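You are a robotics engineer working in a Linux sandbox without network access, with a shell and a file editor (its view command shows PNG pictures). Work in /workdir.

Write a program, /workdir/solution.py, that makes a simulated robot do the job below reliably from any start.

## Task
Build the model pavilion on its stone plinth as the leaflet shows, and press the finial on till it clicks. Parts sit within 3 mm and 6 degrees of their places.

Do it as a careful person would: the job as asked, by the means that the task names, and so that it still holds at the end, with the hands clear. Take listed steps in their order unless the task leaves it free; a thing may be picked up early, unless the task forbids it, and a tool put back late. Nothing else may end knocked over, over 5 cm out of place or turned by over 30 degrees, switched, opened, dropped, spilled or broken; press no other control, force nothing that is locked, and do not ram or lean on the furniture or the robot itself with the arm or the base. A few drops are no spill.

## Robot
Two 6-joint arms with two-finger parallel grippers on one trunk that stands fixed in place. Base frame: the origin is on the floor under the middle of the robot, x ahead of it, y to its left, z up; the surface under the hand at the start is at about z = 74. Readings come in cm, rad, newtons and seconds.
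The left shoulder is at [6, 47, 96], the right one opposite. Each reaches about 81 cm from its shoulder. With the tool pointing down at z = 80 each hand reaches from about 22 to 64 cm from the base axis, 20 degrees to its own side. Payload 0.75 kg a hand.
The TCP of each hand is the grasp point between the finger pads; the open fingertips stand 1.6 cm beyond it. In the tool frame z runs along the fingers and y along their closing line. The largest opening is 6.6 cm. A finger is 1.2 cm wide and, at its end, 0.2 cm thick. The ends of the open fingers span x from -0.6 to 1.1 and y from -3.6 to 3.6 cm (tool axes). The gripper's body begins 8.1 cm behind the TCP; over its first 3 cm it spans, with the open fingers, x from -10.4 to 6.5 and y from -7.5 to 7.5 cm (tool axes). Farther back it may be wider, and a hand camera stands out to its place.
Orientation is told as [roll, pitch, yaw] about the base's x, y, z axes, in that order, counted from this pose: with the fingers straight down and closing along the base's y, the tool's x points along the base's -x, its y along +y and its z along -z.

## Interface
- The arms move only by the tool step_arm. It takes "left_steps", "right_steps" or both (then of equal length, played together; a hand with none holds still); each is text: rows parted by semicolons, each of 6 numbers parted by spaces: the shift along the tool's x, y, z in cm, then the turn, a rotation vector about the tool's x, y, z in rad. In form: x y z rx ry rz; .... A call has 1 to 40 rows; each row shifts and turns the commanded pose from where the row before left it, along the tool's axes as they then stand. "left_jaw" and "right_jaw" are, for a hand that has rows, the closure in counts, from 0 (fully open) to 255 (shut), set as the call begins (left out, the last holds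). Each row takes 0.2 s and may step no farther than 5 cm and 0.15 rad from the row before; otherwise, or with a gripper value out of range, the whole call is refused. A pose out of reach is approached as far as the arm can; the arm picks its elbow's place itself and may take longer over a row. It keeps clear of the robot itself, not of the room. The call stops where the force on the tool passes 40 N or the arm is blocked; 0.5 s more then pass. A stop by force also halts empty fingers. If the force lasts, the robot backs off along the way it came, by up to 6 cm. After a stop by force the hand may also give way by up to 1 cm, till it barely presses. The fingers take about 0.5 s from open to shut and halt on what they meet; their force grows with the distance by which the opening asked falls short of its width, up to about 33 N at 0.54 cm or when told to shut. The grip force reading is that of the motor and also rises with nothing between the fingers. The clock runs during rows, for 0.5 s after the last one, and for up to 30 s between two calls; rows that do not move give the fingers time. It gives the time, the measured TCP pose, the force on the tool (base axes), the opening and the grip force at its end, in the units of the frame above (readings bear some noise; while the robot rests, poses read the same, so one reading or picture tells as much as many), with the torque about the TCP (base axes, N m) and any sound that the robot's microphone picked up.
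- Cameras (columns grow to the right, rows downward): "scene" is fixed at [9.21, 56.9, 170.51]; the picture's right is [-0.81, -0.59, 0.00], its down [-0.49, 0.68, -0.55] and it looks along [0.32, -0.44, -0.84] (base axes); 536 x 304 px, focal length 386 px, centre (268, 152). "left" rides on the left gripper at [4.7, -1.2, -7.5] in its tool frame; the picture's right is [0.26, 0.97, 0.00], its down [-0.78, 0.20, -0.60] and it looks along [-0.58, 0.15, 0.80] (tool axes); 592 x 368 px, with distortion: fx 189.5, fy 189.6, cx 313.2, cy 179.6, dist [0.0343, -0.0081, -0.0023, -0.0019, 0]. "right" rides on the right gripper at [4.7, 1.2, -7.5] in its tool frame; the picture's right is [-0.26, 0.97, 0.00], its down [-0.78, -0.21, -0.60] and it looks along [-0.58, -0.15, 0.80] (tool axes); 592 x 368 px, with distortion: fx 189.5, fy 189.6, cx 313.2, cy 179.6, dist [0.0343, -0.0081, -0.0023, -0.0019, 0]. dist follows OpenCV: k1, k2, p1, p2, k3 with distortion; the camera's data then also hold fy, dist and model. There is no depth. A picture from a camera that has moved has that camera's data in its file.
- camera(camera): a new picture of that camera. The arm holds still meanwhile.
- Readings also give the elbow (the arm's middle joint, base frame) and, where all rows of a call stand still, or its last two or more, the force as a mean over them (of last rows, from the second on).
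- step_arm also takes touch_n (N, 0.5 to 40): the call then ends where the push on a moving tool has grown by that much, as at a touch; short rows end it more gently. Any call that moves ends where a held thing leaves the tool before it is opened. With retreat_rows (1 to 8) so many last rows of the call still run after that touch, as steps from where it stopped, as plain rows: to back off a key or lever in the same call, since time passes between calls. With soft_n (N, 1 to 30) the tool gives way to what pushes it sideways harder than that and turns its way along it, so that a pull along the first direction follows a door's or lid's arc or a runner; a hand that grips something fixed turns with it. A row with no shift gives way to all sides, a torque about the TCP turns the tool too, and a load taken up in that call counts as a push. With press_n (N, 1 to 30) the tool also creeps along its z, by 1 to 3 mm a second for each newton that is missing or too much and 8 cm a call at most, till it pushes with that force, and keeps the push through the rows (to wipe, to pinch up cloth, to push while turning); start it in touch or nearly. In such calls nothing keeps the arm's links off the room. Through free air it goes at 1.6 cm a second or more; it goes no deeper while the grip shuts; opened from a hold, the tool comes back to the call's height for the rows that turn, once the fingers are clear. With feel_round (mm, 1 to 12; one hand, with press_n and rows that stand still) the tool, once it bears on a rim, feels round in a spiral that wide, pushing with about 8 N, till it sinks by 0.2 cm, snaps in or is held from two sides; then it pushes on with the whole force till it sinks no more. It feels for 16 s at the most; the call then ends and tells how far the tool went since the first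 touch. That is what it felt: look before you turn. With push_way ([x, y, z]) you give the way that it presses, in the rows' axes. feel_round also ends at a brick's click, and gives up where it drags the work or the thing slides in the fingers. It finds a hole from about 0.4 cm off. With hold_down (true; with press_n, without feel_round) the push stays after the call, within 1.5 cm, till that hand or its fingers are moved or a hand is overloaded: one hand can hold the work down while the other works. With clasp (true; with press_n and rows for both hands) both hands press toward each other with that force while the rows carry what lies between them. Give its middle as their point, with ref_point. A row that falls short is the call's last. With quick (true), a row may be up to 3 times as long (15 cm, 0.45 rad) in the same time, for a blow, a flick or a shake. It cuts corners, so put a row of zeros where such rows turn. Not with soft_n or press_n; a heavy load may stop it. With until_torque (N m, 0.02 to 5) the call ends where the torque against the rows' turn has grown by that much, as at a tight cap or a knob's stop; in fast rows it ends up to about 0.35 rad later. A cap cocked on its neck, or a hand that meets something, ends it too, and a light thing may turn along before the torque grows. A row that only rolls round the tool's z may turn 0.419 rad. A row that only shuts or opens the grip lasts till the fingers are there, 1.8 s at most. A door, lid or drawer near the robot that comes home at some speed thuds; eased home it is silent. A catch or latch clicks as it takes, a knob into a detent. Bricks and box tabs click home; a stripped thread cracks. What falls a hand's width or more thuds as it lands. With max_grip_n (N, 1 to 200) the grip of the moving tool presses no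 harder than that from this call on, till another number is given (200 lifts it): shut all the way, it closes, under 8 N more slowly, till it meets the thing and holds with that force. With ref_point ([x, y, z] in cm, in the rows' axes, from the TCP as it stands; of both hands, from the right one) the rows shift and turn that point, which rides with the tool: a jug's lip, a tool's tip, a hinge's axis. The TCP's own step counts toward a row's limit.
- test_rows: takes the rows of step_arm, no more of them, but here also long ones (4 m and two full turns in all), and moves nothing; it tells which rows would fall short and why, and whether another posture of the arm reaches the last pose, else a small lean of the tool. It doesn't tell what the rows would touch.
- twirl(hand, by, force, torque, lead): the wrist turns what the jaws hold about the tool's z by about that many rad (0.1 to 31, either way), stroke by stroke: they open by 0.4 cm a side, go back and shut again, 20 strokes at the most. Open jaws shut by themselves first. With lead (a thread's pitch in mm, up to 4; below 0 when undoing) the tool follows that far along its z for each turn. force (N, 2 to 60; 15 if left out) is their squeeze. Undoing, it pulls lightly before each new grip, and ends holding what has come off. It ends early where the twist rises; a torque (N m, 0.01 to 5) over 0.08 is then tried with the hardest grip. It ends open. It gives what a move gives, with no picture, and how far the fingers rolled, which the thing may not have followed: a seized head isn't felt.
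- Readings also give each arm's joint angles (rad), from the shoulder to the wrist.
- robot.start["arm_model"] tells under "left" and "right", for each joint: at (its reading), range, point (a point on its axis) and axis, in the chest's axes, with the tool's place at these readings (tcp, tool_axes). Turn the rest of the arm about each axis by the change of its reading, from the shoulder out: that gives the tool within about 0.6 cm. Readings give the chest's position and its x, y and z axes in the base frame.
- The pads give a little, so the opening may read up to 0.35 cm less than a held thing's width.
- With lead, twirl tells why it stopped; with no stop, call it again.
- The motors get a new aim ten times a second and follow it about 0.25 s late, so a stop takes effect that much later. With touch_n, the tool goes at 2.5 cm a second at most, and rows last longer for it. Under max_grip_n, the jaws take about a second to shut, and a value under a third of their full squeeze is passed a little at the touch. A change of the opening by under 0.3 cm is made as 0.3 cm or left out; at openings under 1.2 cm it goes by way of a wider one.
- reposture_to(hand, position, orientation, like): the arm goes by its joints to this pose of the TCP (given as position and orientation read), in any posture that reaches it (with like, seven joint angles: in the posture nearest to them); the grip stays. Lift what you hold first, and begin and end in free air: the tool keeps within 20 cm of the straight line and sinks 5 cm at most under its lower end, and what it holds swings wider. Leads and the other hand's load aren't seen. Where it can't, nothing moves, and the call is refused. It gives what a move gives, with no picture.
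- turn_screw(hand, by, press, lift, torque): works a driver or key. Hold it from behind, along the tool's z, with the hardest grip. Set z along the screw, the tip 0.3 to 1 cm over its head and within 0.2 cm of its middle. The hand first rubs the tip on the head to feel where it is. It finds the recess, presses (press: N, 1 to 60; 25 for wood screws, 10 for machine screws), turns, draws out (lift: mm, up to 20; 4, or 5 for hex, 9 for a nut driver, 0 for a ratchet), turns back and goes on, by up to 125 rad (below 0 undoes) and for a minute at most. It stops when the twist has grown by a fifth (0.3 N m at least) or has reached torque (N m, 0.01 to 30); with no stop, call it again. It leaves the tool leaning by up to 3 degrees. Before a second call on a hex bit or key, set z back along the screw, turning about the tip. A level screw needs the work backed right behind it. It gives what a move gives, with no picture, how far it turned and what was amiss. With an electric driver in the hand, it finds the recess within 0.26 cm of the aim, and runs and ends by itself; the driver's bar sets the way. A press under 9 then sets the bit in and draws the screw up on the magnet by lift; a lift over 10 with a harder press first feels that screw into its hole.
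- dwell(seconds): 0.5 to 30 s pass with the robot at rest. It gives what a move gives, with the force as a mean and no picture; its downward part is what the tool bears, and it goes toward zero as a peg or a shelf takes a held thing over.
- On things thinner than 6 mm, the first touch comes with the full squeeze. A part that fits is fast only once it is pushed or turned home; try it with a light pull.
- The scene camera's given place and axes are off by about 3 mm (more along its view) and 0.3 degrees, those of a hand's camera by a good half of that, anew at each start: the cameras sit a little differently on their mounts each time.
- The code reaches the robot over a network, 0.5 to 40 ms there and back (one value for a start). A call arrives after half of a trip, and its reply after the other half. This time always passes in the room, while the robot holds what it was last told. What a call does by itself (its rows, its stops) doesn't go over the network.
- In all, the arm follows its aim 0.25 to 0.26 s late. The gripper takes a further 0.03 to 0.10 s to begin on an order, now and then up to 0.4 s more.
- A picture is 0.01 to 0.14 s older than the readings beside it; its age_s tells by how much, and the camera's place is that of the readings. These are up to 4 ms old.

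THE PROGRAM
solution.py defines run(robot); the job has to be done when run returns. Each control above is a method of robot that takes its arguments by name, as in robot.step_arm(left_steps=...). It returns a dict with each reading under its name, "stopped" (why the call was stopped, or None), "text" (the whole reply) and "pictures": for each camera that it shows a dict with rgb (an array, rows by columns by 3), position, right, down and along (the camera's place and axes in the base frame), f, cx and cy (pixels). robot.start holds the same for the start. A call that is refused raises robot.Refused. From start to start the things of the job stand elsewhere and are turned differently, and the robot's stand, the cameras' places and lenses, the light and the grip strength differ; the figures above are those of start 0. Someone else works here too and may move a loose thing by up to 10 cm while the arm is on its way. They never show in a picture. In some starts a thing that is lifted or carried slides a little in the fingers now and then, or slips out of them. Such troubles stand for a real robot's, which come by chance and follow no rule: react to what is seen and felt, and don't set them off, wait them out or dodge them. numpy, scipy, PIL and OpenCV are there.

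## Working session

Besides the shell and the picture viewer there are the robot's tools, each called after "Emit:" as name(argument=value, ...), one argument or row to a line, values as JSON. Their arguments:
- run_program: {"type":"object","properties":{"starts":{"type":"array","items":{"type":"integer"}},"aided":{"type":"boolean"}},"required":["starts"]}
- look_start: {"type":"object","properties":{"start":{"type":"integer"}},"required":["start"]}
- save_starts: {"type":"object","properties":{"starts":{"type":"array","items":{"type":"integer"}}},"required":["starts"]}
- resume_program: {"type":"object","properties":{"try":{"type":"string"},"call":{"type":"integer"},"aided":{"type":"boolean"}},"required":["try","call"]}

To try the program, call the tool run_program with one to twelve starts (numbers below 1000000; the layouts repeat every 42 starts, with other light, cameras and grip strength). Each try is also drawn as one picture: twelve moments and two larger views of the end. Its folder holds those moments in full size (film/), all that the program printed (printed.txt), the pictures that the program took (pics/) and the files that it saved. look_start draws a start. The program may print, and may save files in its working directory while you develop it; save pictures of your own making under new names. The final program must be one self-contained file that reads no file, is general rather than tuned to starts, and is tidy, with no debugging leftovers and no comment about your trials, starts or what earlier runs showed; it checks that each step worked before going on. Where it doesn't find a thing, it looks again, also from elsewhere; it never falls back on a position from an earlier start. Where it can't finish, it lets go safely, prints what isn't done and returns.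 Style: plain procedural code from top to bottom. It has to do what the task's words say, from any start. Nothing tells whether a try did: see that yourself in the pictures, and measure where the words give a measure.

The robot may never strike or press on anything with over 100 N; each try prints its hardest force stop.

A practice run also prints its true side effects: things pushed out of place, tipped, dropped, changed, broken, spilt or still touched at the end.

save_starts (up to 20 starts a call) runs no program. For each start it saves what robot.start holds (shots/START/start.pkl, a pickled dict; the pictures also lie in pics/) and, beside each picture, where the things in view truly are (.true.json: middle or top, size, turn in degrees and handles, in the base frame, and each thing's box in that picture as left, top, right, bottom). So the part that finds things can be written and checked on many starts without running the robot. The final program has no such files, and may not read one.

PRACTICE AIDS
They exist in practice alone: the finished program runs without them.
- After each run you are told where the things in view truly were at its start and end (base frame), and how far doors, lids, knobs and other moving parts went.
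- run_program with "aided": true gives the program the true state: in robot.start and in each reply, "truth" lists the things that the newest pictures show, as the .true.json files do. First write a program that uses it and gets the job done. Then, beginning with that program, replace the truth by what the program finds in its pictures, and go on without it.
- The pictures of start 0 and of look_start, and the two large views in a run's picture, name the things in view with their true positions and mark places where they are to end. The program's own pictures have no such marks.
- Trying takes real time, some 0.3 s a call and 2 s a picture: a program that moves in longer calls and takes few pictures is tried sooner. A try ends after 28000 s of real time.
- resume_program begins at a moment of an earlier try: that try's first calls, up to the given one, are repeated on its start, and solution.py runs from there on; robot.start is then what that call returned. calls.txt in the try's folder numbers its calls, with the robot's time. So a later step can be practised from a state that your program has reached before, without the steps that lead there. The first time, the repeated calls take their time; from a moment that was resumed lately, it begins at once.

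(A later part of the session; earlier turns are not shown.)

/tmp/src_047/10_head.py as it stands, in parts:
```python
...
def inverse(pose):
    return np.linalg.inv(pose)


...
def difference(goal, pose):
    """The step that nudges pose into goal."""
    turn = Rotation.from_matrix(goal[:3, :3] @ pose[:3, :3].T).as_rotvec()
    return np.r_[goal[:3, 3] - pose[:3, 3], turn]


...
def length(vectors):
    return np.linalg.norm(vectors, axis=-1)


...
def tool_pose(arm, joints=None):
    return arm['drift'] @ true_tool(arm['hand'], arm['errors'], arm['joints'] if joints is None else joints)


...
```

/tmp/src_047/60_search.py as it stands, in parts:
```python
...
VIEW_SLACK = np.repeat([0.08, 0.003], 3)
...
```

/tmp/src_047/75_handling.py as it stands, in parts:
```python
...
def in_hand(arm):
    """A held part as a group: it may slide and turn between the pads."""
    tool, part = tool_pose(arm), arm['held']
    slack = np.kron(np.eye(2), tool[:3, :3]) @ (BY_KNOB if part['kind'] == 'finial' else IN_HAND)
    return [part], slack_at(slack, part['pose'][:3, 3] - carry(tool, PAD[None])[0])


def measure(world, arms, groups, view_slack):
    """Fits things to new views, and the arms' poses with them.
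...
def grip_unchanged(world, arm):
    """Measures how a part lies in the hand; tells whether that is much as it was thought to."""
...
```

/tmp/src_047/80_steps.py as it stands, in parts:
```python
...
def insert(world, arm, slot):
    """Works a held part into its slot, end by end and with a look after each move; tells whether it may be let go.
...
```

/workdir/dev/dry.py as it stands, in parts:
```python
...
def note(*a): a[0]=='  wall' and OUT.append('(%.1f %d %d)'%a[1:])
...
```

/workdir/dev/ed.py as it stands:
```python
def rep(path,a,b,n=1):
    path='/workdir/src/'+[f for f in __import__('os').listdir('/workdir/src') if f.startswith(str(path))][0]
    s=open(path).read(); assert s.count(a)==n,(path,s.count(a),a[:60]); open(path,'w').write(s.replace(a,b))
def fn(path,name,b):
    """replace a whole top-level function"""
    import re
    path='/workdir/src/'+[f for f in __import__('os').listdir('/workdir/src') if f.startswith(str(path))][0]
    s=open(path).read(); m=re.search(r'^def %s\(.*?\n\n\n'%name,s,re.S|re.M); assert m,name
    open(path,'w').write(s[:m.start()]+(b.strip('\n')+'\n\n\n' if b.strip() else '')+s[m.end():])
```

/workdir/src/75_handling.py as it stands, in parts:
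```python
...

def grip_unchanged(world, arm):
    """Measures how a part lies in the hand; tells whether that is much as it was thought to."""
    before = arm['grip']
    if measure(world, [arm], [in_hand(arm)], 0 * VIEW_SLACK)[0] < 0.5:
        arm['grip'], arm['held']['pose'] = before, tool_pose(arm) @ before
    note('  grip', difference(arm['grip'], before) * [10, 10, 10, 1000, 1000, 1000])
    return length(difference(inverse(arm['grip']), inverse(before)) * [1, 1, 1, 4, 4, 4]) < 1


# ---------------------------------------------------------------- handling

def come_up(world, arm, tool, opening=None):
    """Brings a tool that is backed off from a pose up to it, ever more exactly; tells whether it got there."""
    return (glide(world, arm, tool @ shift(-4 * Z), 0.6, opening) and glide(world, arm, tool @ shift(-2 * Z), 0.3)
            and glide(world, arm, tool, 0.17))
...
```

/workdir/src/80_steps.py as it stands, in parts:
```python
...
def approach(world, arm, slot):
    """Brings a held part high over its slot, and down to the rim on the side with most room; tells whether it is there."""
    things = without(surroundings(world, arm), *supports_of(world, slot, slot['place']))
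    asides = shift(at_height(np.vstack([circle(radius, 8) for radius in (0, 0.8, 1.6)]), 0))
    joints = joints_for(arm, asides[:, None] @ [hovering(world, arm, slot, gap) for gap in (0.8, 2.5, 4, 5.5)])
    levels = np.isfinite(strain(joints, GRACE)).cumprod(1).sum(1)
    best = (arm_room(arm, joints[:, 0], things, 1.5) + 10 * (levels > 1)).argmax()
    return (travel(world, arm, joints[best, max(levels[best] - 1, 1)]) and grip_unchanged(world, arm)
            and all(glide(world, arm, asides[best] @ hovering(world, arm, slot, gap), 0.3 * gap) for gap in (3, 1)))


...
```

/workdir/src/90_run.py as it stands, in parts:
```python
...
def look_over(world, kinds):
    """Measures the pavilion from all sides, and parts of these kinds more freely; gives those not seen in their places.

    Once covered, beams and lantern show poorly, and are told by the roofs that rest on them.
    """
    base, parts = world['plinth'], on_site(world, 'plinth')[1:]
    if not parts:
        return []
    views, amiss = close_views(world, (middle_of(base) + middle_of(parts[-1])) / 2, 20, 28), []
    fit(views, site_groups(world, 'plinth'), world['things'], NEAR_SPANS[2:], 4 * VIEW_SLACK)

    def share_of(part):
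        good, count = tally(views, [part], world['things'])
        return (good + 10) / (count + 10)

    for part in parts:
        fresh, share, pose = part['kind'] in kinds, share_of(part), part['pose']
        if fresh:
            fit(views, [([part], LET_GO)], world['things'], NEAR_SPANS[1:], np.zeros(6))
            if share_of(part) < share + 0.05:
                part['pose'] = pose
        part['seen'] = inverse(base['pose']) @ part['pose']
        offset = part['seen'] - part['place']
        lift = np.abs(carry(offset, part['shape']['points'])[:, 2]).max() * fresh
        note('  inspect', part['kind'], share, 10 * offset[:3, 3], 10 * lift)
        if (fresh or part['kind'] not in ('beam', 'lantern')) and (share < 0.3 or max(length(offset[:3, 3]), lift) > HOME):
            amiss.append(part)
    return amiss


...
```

```bash
cd /tmp/notes; f(){ awk -v a=$2 -v b=$3 '$1>=a && $1<=b' 047_start$1.txt | grep -Ev "  lower |trial|glide\[.*True|travel.*True" | uniq | cut -c1-130; }; f 181 250 455 | grep -Ev "nudge\[|plan_for|close_on|let_go|approach|watch"
```

```text
251 hand_over[237] left -> True 0.8s
251  move_on [0.30 3.63 inf]
256 measure[255] -> [0.6 1. ] 0.1s
256  grip [ -1.43 -2.88 -2.83 58.19 -47.2 6.33]
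262 measure[260] -> [0.39 0.81 0.91] 1.2s
262  insert 2 False -4.2 [ 4.46 0.15 -19.46 -15.36 -76.71 -10.72]
263 line_up[262] right railing@ -> True 0.0s
265 measure[263] -> [0.43 0.8 0.94] 1.0s
265  insert 2 False -4.2 [ 0.48 0.65 -15.03 -5.17 -24.65 11.29]
277 lower[265] right [0.2 0.04 0.03] 0.80 0.44 [0. 0.] -> None 0.1s
279 measure[277] -> [0.64 0.72 0.65] 0.4s
279  insert 2 True -4.2 [ 1.74 -0.05 -5.86 -4.28 -60.77 13.46]
281 line_up[279] right railing@ -> True 0.0s
283 measure[281] -> [0.47 0.86 0.87] 0.9s
283  insert 2 False -4.2 [ -0.66 0.89 -10.28 -0.95 21.10 -0.14]
296 lower[283] right [0.2 0.04 0.03] 0.80 0.44 [0. 0.] -> None 0.1s
298 measure[296] -> [0.54 0.79 0.54] 0.7s
298  insert 2 True -4.2 [ 1.60 -0.34 -5.65 -12.58 -12.90 32.92]
303 glide[298] right 0.18 -> False 0.0s
303 line_up[298] right railing@ -> False 0.0s
305 measure[303] -> [0.58 0.81 0.59] 0.6s
305  insert 2 False -4.2 [ 2.20 -0.46 -5.98 -14.22 20.10 14.02]
309 lower[305] right [0.2 0.04 0.03] 0.80 0.44 [0. 0.] -> None 0.0s
311 measure[309] -> [0.64 0.78 0.56] 0.6s
311  insert 1 True 4.2 [ -3.46 2.18 -10.56 -3.28 9.84 -1.09]
313 shove[311] right -> None 0.0s
313 lay_in[311] right railing@ [4.2 0. 0. ] [0.1 0.15 0.06] -> None 0.0s
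315 measure[313] -> [0.64 0.81 0.6 ] 0.5s
315  insert 2 True -4.2 [ 2.34 -0.45 -5.63 -9.08 5.07 37.99]
319 glide[315] right 0.18 -> False 0.0s
319 line_up[315] right railing@ -> False 0.0s
321 measure[319] -> [0.65 0.81 0.63] 0.4s
321  insert 2 False -4.2 [ 2.40 -0.18 -6.09 -13.14 -25.99 37.20]
325 lower[321] right [0.2 0.04 0.03] 0.80 0.44 [0. 0.] -> None 0.0s
327 measure[325] -> [0.72 0.78 0.69] 0.3s
327  insert 1 True 4.2 [ -3.42 4.49 -6.39 -1.47 -33.08 56.26]
329 shove[327] right -> None 0.0s
329 lay_in[327] right railing@ [4.2 0. 0. ] [0.1 0.15 0.06] -> None 0.0s
331 measure[329] -> [0.66 0.78 0.67] 0.4s
331  insert 1 True 4.2 [ -2.51 5.59 -6.97 -7.88 -44.20 69.64]
333 shove[331] right -> None 0.0s
333 lay_in[331] right railing@ [4.2 0. 0. ] [0.1 0.15 0.06] -> None 0.0s
335 measure[333] -> [0.63 0.82 0.68] 0.4s
335 insert[260] right railing@ -> True 7.8s
340 measure[338] -> [0.58 0.81 0.78] 0.6s
340 check[338] railing@[52.8 -3.1 75.9] railing@ -> None 0.6s
340 seat[251] right railing@ -> None 9.1s
340  height 0.68 [ 4.26 0.79 2.64 20.21 -97.55 -7.78]
345 measure[344] -> [0.91 1. ] 0.1s
351 pick_up[340] plan(0.46 right railing@[52.8 -3.3 78.7]) -> True 0.1s
351  move_on [0.26 inf inf]
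354 measure[353] -> [0.72 1. ] 0.1s
354  grip [ 0.56 -1.68 2.52 10.59 19.95 24.92 ]
360 measure[358] -> [0.38 0.8 0.88] 1.3s
360  insert 2 False -4.2 [ 3.46 -1.10 -19.43 16.31 1.15 -0.83 ]
390 lower[360] right [0.2 0.04 0.03] 0.80 0.44 [0. 0.] -> None 0.2s
392 measure[390] -> [0.59 0.73 0.83] 0.7s
392  insert 1 True 4.2 [ -6.32 -0.29 -12.39 52.08 23.77 -5.69 ]
394 shove[392] right -> None 0.0s
394 lay_in[392] right railing@ [4.2 0. 0. ] [0.1 0.15 0.06] -> None 0.0s
396 measure[394] -> [0.58 0.72 0.79] 0.7s
396  insert 1 True 4.2 [ -2.20 0.75 -10.73 30.18 52.44 5.34]
398 shove[396] right -> None 0.0s
398 lay_in[396] right railing@ [4.2 0. 0. ] [0.1 0.15 0.06] -> None 0.0s
400 measure[398] -> [0.77 0.76 0.81] 0.3s
400 insert[358] right railing@ -> True 3.1s
405 measure[403] -> [0.52 0.77 0.89] 0.9s
405 check[403] railing@[52.5 -3.2 76.1] railing@ -> None 0.9s
405 seat[351] right railing@ -> None 4.7s
405  height 0.84 [ 0.66 -0.11 5.18 -10.74 -81.18 5.80]
410 measure[409] -> [0.36 1. ] 0.2s
416 pick_up[405] plan(0.62 right railing@[52.4 -3.5 78.9]) -> True 0.2s
416  move_on [0.33 inf inf]
419 measure[418] -> [0.52 1. ] 0.1s
419  grip [-0.37 -0.53 4.75 11.85 -9.51 -1.79]
425 measure[423] -> [0.42 0.78 0.94] 1.1s
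425  insert 2 False -4.2 [ 2.14 -1.24 -20.40 -11.54 -70.58 -12.99]
427 line_up[425] right railing@ -> True 0.0s
429 measure[427] -> [0.32 0.8 0.95] 1.6s
429  insert 2 False -4.2 [ -0.48 -0.68 -15.05 5.70 13.94 -8.37]
440 lower[429] right [0.2 0.04 0.03] 0.80 0.44 [0. 0.] -> None 0.1s
442 measure[440] -> [0.49 0.76 0.59] 0.9s
442  insert 1 True 4.2 [ -2.33 -0.03 -5.72 5.68 -19.17 1.06]
444 shove[442] right -> None 0.0s
444 lay_in[442] right railing@ [4.2 0. 0. ] [0.1 0.15 0.06] -> None 0.0s
446 measure[444] -> [0.38 0.76 0.58] 1.4s
446  insert 1 True 4.2 [-2.02 0.49 -6.33 7.78 3.45 5.15]
448 shove[446] right -> None 0.0s
448 lay_in[446] right railing@ [4.2 0. 0. ] [0.1 0.15 0.06] -> None 0.0s
450 measure[448] -> [0.44 0.76 0.66] 1.2s
450 insert[423] right railing@ -> True 6.2s
455 measure[453] -> [0.47 0.8 0.86] 1.0s
455 check[453] railing@[52.3 -3.3 75.4] railing@ -> None 1.0s
455 seat[416] right railing@ -> None 7.8s
455  height -0.07 [ -1.44 -1.07 -1.92 -14.15 25.72 -12.77]
455 fill[226] railing@ -> True 23.6s
```

```bash
cd /workdir/dev; cat > /tmp/e.py <<'EOF'
from ed import *
fn(75,'grip_unchanged','''def grip_unchanged(world, arm):
    """Measures how a part lies in the hand; tells whether that is much as it was thought to.

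    A large change is only believed where the part shows clearly.
    """
    before = arm['grip']
    share = measure(world, [arm], [in_hand(arm)], 0 * VIEW_SLACK)[0]
    unchanged = length(difference(inverse(arm['grip']), inverse(before)) * [1, 1, 1, 4, 4, 4]) < 1
    note('  grip', difference(arm['grip'], before) * [10, 10, 10, 1000, 1000, 1000])
    if share >= (0.5 if unchanged else 0.6):
        return unchanged
    arm['grip'], arm['held']['pose'] = before, tool_pose(arm) @ before
    return True
''')
rep(90,"""        part['seen'] = inverse(base['pose']) @ part['pose']
        offset = part['seen'] - part['place']
""","""        offset = inverse(base['pose']) @ part['pose'] - part['place']
        if part['kind'] not in ('table', 'railing'):
            part['seen'] = part['place'] + offset
""")
EOF
python3 -c "import sys; sys.path.insert(0,'.'); exec(open('/tmp/e.py').read())"; cat ../src/60_search.py
```

```text
# ---------------------------------------------------------------- finding things

CELL = 0.5
WORKTOP = np.array([[14, -72, TABLE_Z + 0.25], [92, 68, TABLE_Z + 8]])
ERROR_SPREAD = np.repeat([0.03, 0.03, 0.17, 0.003, 0.5, 0.01], 3)
VIEW_SLACK = np.repeat([0.08, 0.003], 3)
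ON_TABLE = np.diag([1, 1, 0, 0, 0, 0.15])
TUMBLED = np.diag([0.7, 0.7, 0.7, 0.2, 0.2, 0.2])
YAWS = spin(Z, np.radians(np.arange(0, 360, 7.5)))
SHOWS_TOO = {'red': ('railing', 'column', 'lantern', 'large roof', 'small roof'),
             'green': ('beam', 'large roof', 'small roof'), 'yellow': ('large roof', 'small roof', 'finial'),
             'stone': ('plinth', 'table', 'lantern'), 'gold': ('beam', 'large roof', 'small roof')}


def colour_volume(views, bounds, masked=(), known=()):
    """For a grid of points: how much of each colour the views show there, beside masked things and before known ones."""
    axes = [np.arange(low, high, CELL) for low, high in bounds.T]
    total = np.zeros((len(views[0]['maps']), *map(len, axes)), np.float32)
    weights = np.full_like(total[0], 0.8 if known else 0.1)
    for view in views:
        view = dict(view, blind=view['blind'] | silhouette(view, masked))
        shadowed = dict(view, blind=silhouette(view, known))
        for level, z in enumerate(axes[2]):
            sheet = np.stack(np.meshgrid(*axes[:2], z, indexing='ij'), -1)[:, :, 0]
            pixels, shown = in_sight(view, sheet)
            if known:
                doubtful = shown & ~in_sight(shadowed, sheet)[1]
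                shown[doubtful] = first_hits(view['pose'][:3, 3], sheet[doubtful], known)[0] > 1
            weight = shown * 1500 / ((sheet - view['pose'][:3, 3]) ** 2 + 100).sum(-1)
            total[..., level] += np.stack([sample(colour_map, pixels) for colour_map in view['maps']]) * weight
            weights[..., level] += weight
    return {'values': total / weights, 'low': bounds[0]}


def stands_clear(kind, pose, known, overlap):
    """Whether no more of a thing than the share overlap lies within known things."""
    room = gaps(carry(pose, np.vstack([SHAPES[kind]['middle'], SHAPES[kind]['probes']])), known)
    return room[0] > 0.7 - overlap and (room < 0).mean() < overlap


def main_colour(kind):
    return [body['colour'] for body in SHAPES[kind]['solids'] if body['colour'] != 'tan'][-1]


def depth_in(kind, points):
    """How far points lie within the part of a kind that has its main colour."""
    return -np.min([body_gaps(body, points) for body in SHAPES[kind]['solids'] if body['colour'] == main_colour(kind)], 0)


def colour_marks(kind, rest):
    """The points that should and should not have a kind's main colour when it lies on the table in this pose."""
    corners = carry(rest, SHAPES[kind]['points'])
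    cloud = np.random.default_rng(0).uniform(corners.min(0), np.minimum(corners.max(0), TABLE_Z + 7), (2000, 3))
    within = cloud[depth_in(kind, carry(inverse(rest), cloud)) > 0.1][:80]
    if kind == 'leaflet':
        return carry(inverse(rest), within), np.array([[x, 2 if abs(x) > 22 else -3, 0.3] for x in np.arange(-27, 28, 1.5)])
    footprint = ConvexHull((corners[:, None, :2] + circle(1.1, 8)).reshape(-1, 2))
    border = footprint.points[np.r_[footprint.vertices, footprint.vertices[0]]]
    way = np.r_[0, np.cumsum(length(np.diff(border, axis=0)))]
    beside = np.stack([np.interp(np.linspace(0, way[-1], 36), way, axis) for axis in border.T], 1)
    return carry(inverse(rest), within), carry(inverse(rest), at_height(beside, within[:, 2].mean()))


def likeliest(volume, kind, seeds, trials):
    """Poses, the best first, that match the colours: each trial, a pose with its marks, is tried at each seed cell."""
    values = volume['values'][COLOURS.index(main_colour(kind))]
    strides = np.array(values.strides) // values.itemsize

    def colour_at(pose, points):
        offsets = (carry(pose, points) / CELL).round().astype(int) @ strides
        return values.take((seeds @ strides)[:, None] + offsets, mode='clip').mean(1)

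    scores = np.array([colour_at(pose, within) - 0.8 * colour_at(pose, beside) for pose, within, beside in trials])
    which, score = scores.argmax(0), scores.max(0)
    while score.max(initial=0) > 0.1:
        best = score.argmax()
        yield shift(volume['low'] + seeds[best] * CELL) @ trials[which[best]][0]
        score[length(seeds - seeds[best]) * CELL < (0.8 if seeds[:, 2].any() else 2)] = 0


def proposals(volume, kind, turns, known, count):
    """The poses on the table, clear of known things, in which a kind best matches the colours."""
    side = int(SHAPES[kind]['radius']) + 1
    from_above = volume['values'][COLOURS.index(main_colour(kind)), :, :, :8].max(2)
    seeds = np.argwhere(cv2.blur(from_above, (side, side))[..., None] > 0.08)
    trials = []
    for rest in rests(kind, turns):
        marks = colour_marks(kind, rest)
        trials += [(shift(-volume['low'] * Z) @ yaw @ rest, *marks) for yaw in YAWS if kind != 'leaflet' or yaw[0, 1] > 0.7]
    poses = likeliest(volume, kind, seeds[(seeds % (3 if kind == 'leaflet' else 1) == 0).all(1)], trials)
    return list(itertools.islice((pose for pose in poses if stands_clear(kind, pose, known, 0.1)), count))


def tumbled_proposals(volume, kind, known, count):
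    """The poses, at any height and turned any way, in which a kind best matches the colours."""
    middle, radius = SHAPES[kind]['middle'], SHAPES[kind]['radius']
    cloud = middle + np.random.default_rng(0).uniform(-1, 1, (40000, 3)) * (radius + 1)
    depth = depth_in(kind, cloud)
    marks = cloud[depth > 0.1][:70], cloud[np.abs(depth + 0.8) < 0.2][:70]
    blurred = uniform_filter(volume['values'][COLOURS.index(main_colour(kind))] ** 2, 3 + 2 * int(radius / 3))
    seeds = np.transpose(np.unravel_index(blurred.argsort(None)[-500:], blurred.shape))
    turns = random_turns(5000, np.random.default_rng(0)) @ shift(-middle)
    poses = likeliest(volume, kind, seeds, [(turn, *marks) for turn in turns])
    return list(itertools.islice((pose for pose in poses if stands_clear(kind, pose, known + [ROOM], 0.55)), count))


def shaded_proposals(views, plinth, count):
    """The poses on the plinth in which the outline of the model's table, of the same stone, best follows changes of shade."""
    upright, lying, overturned = rests('table', RESTING['table'])
    poses = shift(plinth['pose'][:3, 3] + (2.4 - TABLE_Z) * Z) @ [upright, overturned, *YAWS[::2] @ lying]
    offsets = at_height(np.mgrid[-8:8:0.35, -8:8:0.35].reshape(2, -1).T, 0) @ plinth['pose'][:3, :3].T
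    scores = np.zeros((len(poses), len(offsets)))
    for view in nearest_views(views, plinth, 6):
        shade = cv2.GaussianBlur(np.log(view['light'].sum(2, np.float32) + 650), (0, 0), 1.2)
        slopes = np.uint8(255 * ramp(np.dstack(np.gradient(shade)[::-1]), -0.3, 0.3))
        for pose, score in zip(poses, scores):
            edges = outline(view, table := make_thing('table', pose), [table])
            if len(edges['points']):
                pixels, shown = in_sight(view, edges['points'] + offsets[:, None])
                slope = sample(slopes, pixels) - 0.5
                across, whole = dot(slope, edges['normals']) ** 2, dot(slope, slope)
                score += (shown * (2 * across - whole) / (whole + 0.003)).mean(1)
    return [shift(offsets[scores[k].argmax()]) @ poses[k] for k in np.argsort(-scores.max(1))[:count]]


def nearest_views(views, thing, count=4):
    def worth(view):
        shown = in_sight(view, carry(thing['pose'], thing['shape']['probes']))[1].mean()
        return shown / length(middle_of(thing) - view['pose'][:3, 3])
    return [dict(view) for view in sorted(views, key=worth, reverse=True)[:count]]


def look_alikes(kind, pose):
    """The poses in which a kind looks nearly as it does in this one, and lies as low."""
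    poses = pose @ LOOK_ALIKES.get(kind, [UPRIGHT])
    lowest = carry(poses, SHAPES[kind]['points'])[..., 2].min(1)
    return shift(np.outer(lowest[0] - lowest, Z)) @ poses


def blocked_view(views, thing, known):
    """How much of a thing's colour the views show where its openings should be."""
    kind, pose = thing['kind'], thing['pose']
    points, sides = carry(pose, OPENINGS[kind][:, 0]), OPENINGS[kind][:, 1] @ pose[:3, :3].T
    total, weights = 0.5e-6, 1e-6
    for view in views:
        eye = view['pose'][:3, 3]
        pixels, shown = in_sight(view, points)
        shown &= first_hits(eye, points, known + view['blockers'])[0] > 1
        shown &= np.isinf(first_hits(eye, points - 0.2 * pose[:3, 2], [thing] * (kind == 'beam'))[0])
        weight = shown * (np.maximum(dot(eye - points, sides), 0) / length(eye - points) ** 2) ** 2
        total += sample(view['maps'][COLOURS.index(main_colour(kind))], pixels[None])[0] @ weight
        weights += weight.sum()
    return total / weights


def fitted(views, kind, pose, known, slack):
    """A thing fitted from this pose, the share of it that agrees with the views, and its merit among look-alikes."""
    thing = make_thing(kind, pose)
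    near = nearest_views(views, thing)
    fit(near, [([thing], slack)], known + [thing], (24, 24, 16, 11) * ('roof' in kind) + (7, 5, 3, 2), VIEW_SLACK)
    good, count = tally(near, [thing], known + [thing])
    share, merit = good / max(count, 12), 2 * good - count
    if kind in OPENINGS:
        likely = 0.09 * pose[2, 2] + (0.1 if slack is TUMBLED else 0.25) * pose[2, 2] ** 2
        merit = 0.5 * share + likely - blocked_view(views, thing, known)
    return thing, share, merit


def best_match(views, kind, poses, known, astray):
    """Fits a kind from each of these poses; gives the thing that agrees best with the views, and how well.

    A thing that has gone astray may lie any way up, and on other things.
    """
    best = None, 0.0
    for pose in poses:
        if astray:
            pose = fitted(views, kind, pose, known, TUMBLED)[0]['pose']
        alikes = look_alikes(kind, pose) if astray or kind in ('plinth', 'beam', 'finial') else [pose]
        thing, share, _ = max((fitted(views, kind, alike, known, TUMBLED if astray else ON_TABLE) for alike in alikes),
                              key=lambda trial: trial[2])
        if share > best[1] and stands_clear(kind, thing['pose'], known + [ROOM] * astray, 0.55 if astray else 0.1):
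            best = thing, share
        if best[1] > (0.75 if astray else 0.6):
            break
    return best


def calibrate(world, views, things, slack, view_slack):
    """Fits the errors of both arms, so that their readings tell where the views were truly taken."""
    _, information = fit(views, [([thing], slack) for thing in things], world['things'], (4, 3, 2), view_slack)
    count = 6 * len(things)
    scale = np.tile(view_slack, len(views))
    prior = np.r_[np.ones(count), np.full(len(scale), 1e-3)]
    doubt = inverse(information + np.diag(prior))
    view_doubt = 4 * doubt[count:, count:] * np.outer(scale, scale) + np.diag(np.tile(VIEW_SLACK / 4, len(views)) ** 2)
    weight = np.linalg.cholesky(inverse(view_doubt)).T

    def view_steps(scaled):
        errors = dict(zip(HANDS, scaled.reshape(2, -1) * ERROR_SPREAD))
        return np.concatenate([difference(camera_pose(view['hand'], errors[view['hand']], view['joints']), view['pose'])
                               for view in views])

    start = np.concatenate([world['arms'][hand]['errors'] / ERROR_SPREAD for hand in HANDS])
    best = least_squares(lambda scaled: np.r_[scaled, weight @ view_steps(scaled)], start, method='lm', ftol=1e-4).x
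    for hand, scaled in zip(HANDS, best.reshape(2, -1)):
        world['arms'][hand]['errors'] = scaled * ERROR_SPREAD
    steps = view_steps(best)
    for view, step in zip(views, steps.reshape(-1, 6)):
        view['pose'] = nudged(view['pose'], step)
    following = doubt[:count, count:] @ np.linalg.solve(doubt[count:, count:], steps / scale)
    for thing, step in zip(things, following.reshape(-1, 6)):
        thing['pose'] = nudged(thing['pose'], slack @ step)


def plinth_in(view, guess):
    """The plinth as one view shows it, whatever is amiss with the view's pose, and how well it agrees."""
    best = None, 0.0
    if in_sight(view, carry(guess, SHAPES['plinth']['probes']))[1].mean() < 0.5:
        return best
    for pose in proposals(colour_volume([view], around(guess[:3, 3], 22, 2.6)), 'plinth', [UPRIGHT], [], 3) + [guess]:
        plinth = make_thing('plinth', max(pose @ LOOK_ALIKES['plinth'], key=lambda each: each[:3, 0] @ guess[:3, 0]))
        fit([view], [([plinth], np.diag([2, 2, 2, 0.06, 0.06, 0.15]))], [plinth], (16, 12, 9, 6, 4, 3, 2), np.zeros(6))
        share = agreement([view], plinth, [plinth], least=200)
        if share > best[1]:
            best = plinth, share
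        if share > 0.8:
            break
    return best


def around(place, reach, height):
    """The bounds of the space over the table near a place."""
    return np.c_[np.clip([place[:2] - reach, place[:2] + reach], *WORKTOP[:, :2]), WORKTOP[0, 2] + [0, height]]


def overview(world, offset):
    """Views from high up over the whole table."""
    views = []
    for hand, arm in world['arms'].items():
        if arm['held']:
            continue
        for heading, reach, tilt, twist in ((-0.1, 38, 0, -1.4), (0.4, 43, 0, -0.9), (0.8, 48, 0.05, -0.8),
                                            (0.55, 50, 0.1, 0.4), (0.75, 36, -0.1, 0.8)):
            joints = backward(spin(Z, -SIDE[hand] * (heading + offset)) @ shift([reach, 0, 9])
                              @ spin(Y, np.pi - tilt) @ spin(Z, -SIDE[hand] * twist))
            if travel(world, arm, joints, WIDE_OPEN):
                views.append(look(world, arm))
    return views


def views_around(world, arm, target, count, near, far):
    """Views of a place from postures that differ as much as may be."""
    postures = vantages(world, arm, target, near, far, [ROOM] + world['things'])
    chosen = [arm['joints']]
    for _ in range(min(count, len(postures))):
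        apart = length((postures[:, None] - chosen) * [4, 2, 1.5, 1, 1, 0.6]).min(1)
        chosen.append(postures[apart.argmax()])
    return [look(world, arm) for joints in sorted(chosen[1:], key=lambda joints: joints[5])
            if travel(world, arm, joints, WIDE_OPEN)]


def calibrate_on_plinth(world, views):
    """Finds the plinth and calibrates both arms on views of it, which are added to views."""
    volume = colour_volume(views, WORKTOP)
    world['things'] = [make_thing('unseen', np.eye(4))]
    world['things'] += [make_thing('leaflet', pose) for pose in proposals(volume, 'leaflet', [UPRIGHT], [], 1)]
    for pose in proposals(volume, 'plinth', [UPRIGHT], [], 4):
        plinth, share = max((plinth_in(view, guess) for view in nearest_views(views, make_thing('plinth', pose), 2)
                             for guess in pose @ LOOK_ALIKES['plinth']), key=lambda sighting: sighting[1])
        if share > 0.7:
            break
    else:
        return None
    plinth['pose'] = shift([*plinth['pose'][:2, 3], TABLE_Z]) @ spin(Z, yaw_of(plinth['pose']))
    for hand in HANDS[::-1]:
        park(world, world['arms'][OTHER[hand]])
        views += views_around(world, world['arms'][hand], middle_of(plinth), 5, 22, 34)
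    sound = []
    for view in views:
        seen, share = plinth_in(view, plinth['pose'])
        if share > 0.72:
            view['pose'] = plinth['pose'] @ inverse(seen['pose']) @ view['pose']
            sound.append(view)
    if min(sum(view['hand'] == hand for view in sound) for hand in HANDS) < 4:
        return None
    world['things'] = [plinth]
    for _ in range(2):
        calibrate(world, sound, [plinth], 2 * ON_TABLE, 10 * VIEW_SLACK)
    for view in views:
        view['pose'] = camera_pose(view['hand'], world['arms'][view['hand']]['errors'], view['joints'])
    return plinth if min(agreement([view], plinth, [plinth]) for view in sound) > 0.5 else None


def survey(world, offset):
    """Calibrates the arms and finds the things on the table; tells whether the calibration is sound."""
    for arm in world['arms'].values():
        arm['errors'] = np.zeros(len(ERROR_SPREAD))
    views = overview(world, offset)
    plinth = world['plinth'] = calibrate_on_plinth(world, views)
    if plinth is None:
        return False
    plinth.update(site='plinth', place=UPRIGHT, seen=UPRIGHT)
    volume = colour_volume(views, WORKTOP)
    things, world['lost'] = world['things'], []
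    for kind in ('leaflet', 'rackful', 'large roof', 'small roof', 'lantern', 'table', *['beam'] * 4, 'finial'):
        if kind == 'finial':
            volume = colour_volume(views, WORKTOP, things)
        poses = proposals(volume, kind, RESTING[kind][:2 if kind == 'finial' else 1], things, 4)
        thing, share = best_match(views, kind, poses, things, False)
        if share < (0.01 if kind == 'leaflet' else 0.3):
            if kind in ('leaflet', 'rackful'):
                return False
            world['lost'].append(make_thing(kind, poses[0] if poses else plinth['pose']))
        elif kind == 'rackful':
            things += [dict(make_thing(name, thing['pose'] @ place), site='rack', place=place)
                       for name, place in [('rack', UPRIGHT)] + IN_RACK]
        else:
            things.append(thing)
    calibrate(world, views, [thing for thing in things if thing['kind'] not in ('leaflet', 'rack')],
              0.3 * ON_TABLE, 3 * VIEW_SLACK)
    world['front'] = min(carry(thing['pose'], thing['shape']['points'])[:, 0].min() for thing in things)
    return True


def find_in(views, lost, known, reach):
    """The thing within reach of where a lost one was last that is most like it, and how well it agrees."""
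    kind, last = lost['kind'], middle_of(lost)
    masked = [thing for thing in known if thing['kind'] in ('leaflet', *SHOWS_TOO[main_colour(kind)])]
    volume = colour_volume(views, around(last, reach, max(10, last[2] - TABLE_Z + 3) if reach < 20 else 8), masked, known)
    poses = [lost['pose']] + proposals(volume, kind, RESTING[kind], known, 3)
    if kind == 'table':
        poses += [pose for base in known if base['kind'] == 'plinth' for pose in shaded_proposals(views, base, 4)]
    if kind == 'plinth':
        return best_match(views, kind, poses, known, False)
    return best_match(views, kind, poses + tumbled_proposals(volume, kind, known, 6), known, True)


def close_views(world, place, near, far):
    """Views of a place by each hand that is free."""
    return [view for arm in world['arms'].values() if not arm['held']
            for view in views_around(world, arm, place, 3, near, far)]


def seek(world, lost):
    """Looks for a lost thing, first near where it was last and then all over the table; tells whether it is found."""
    known = world['things']
    views = close_views(world, (middle_of(lost) + TABLE_Z * Z) * [1, 1, 0.5], 22, 32)
    thing, share = find_in(views, lost, known, 18) if views else (None, 0)
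    if share < 0.5:
        views += overview(world, world['random'].uniform(-0.1, 0.15))
        thing, share = find_in(views, lost, known, 200)
    if thing:
        world['things'] = known + [thing]
        views += close_views(world, middle_of(thing), 14, 21)
        thing, share = find_in(nearest_views(views, thing, 8), thing, known, 12)
    world['things'] = known
    if share < 0.42:
        return False
    lost.update(pose=thing['pose'], confirmed=length(middle_of(thing) - middle_of(lost)) < 0.7)
    world['lost'], world['things'] = without(world['lost'], lost), known + [lost]
    return True
```

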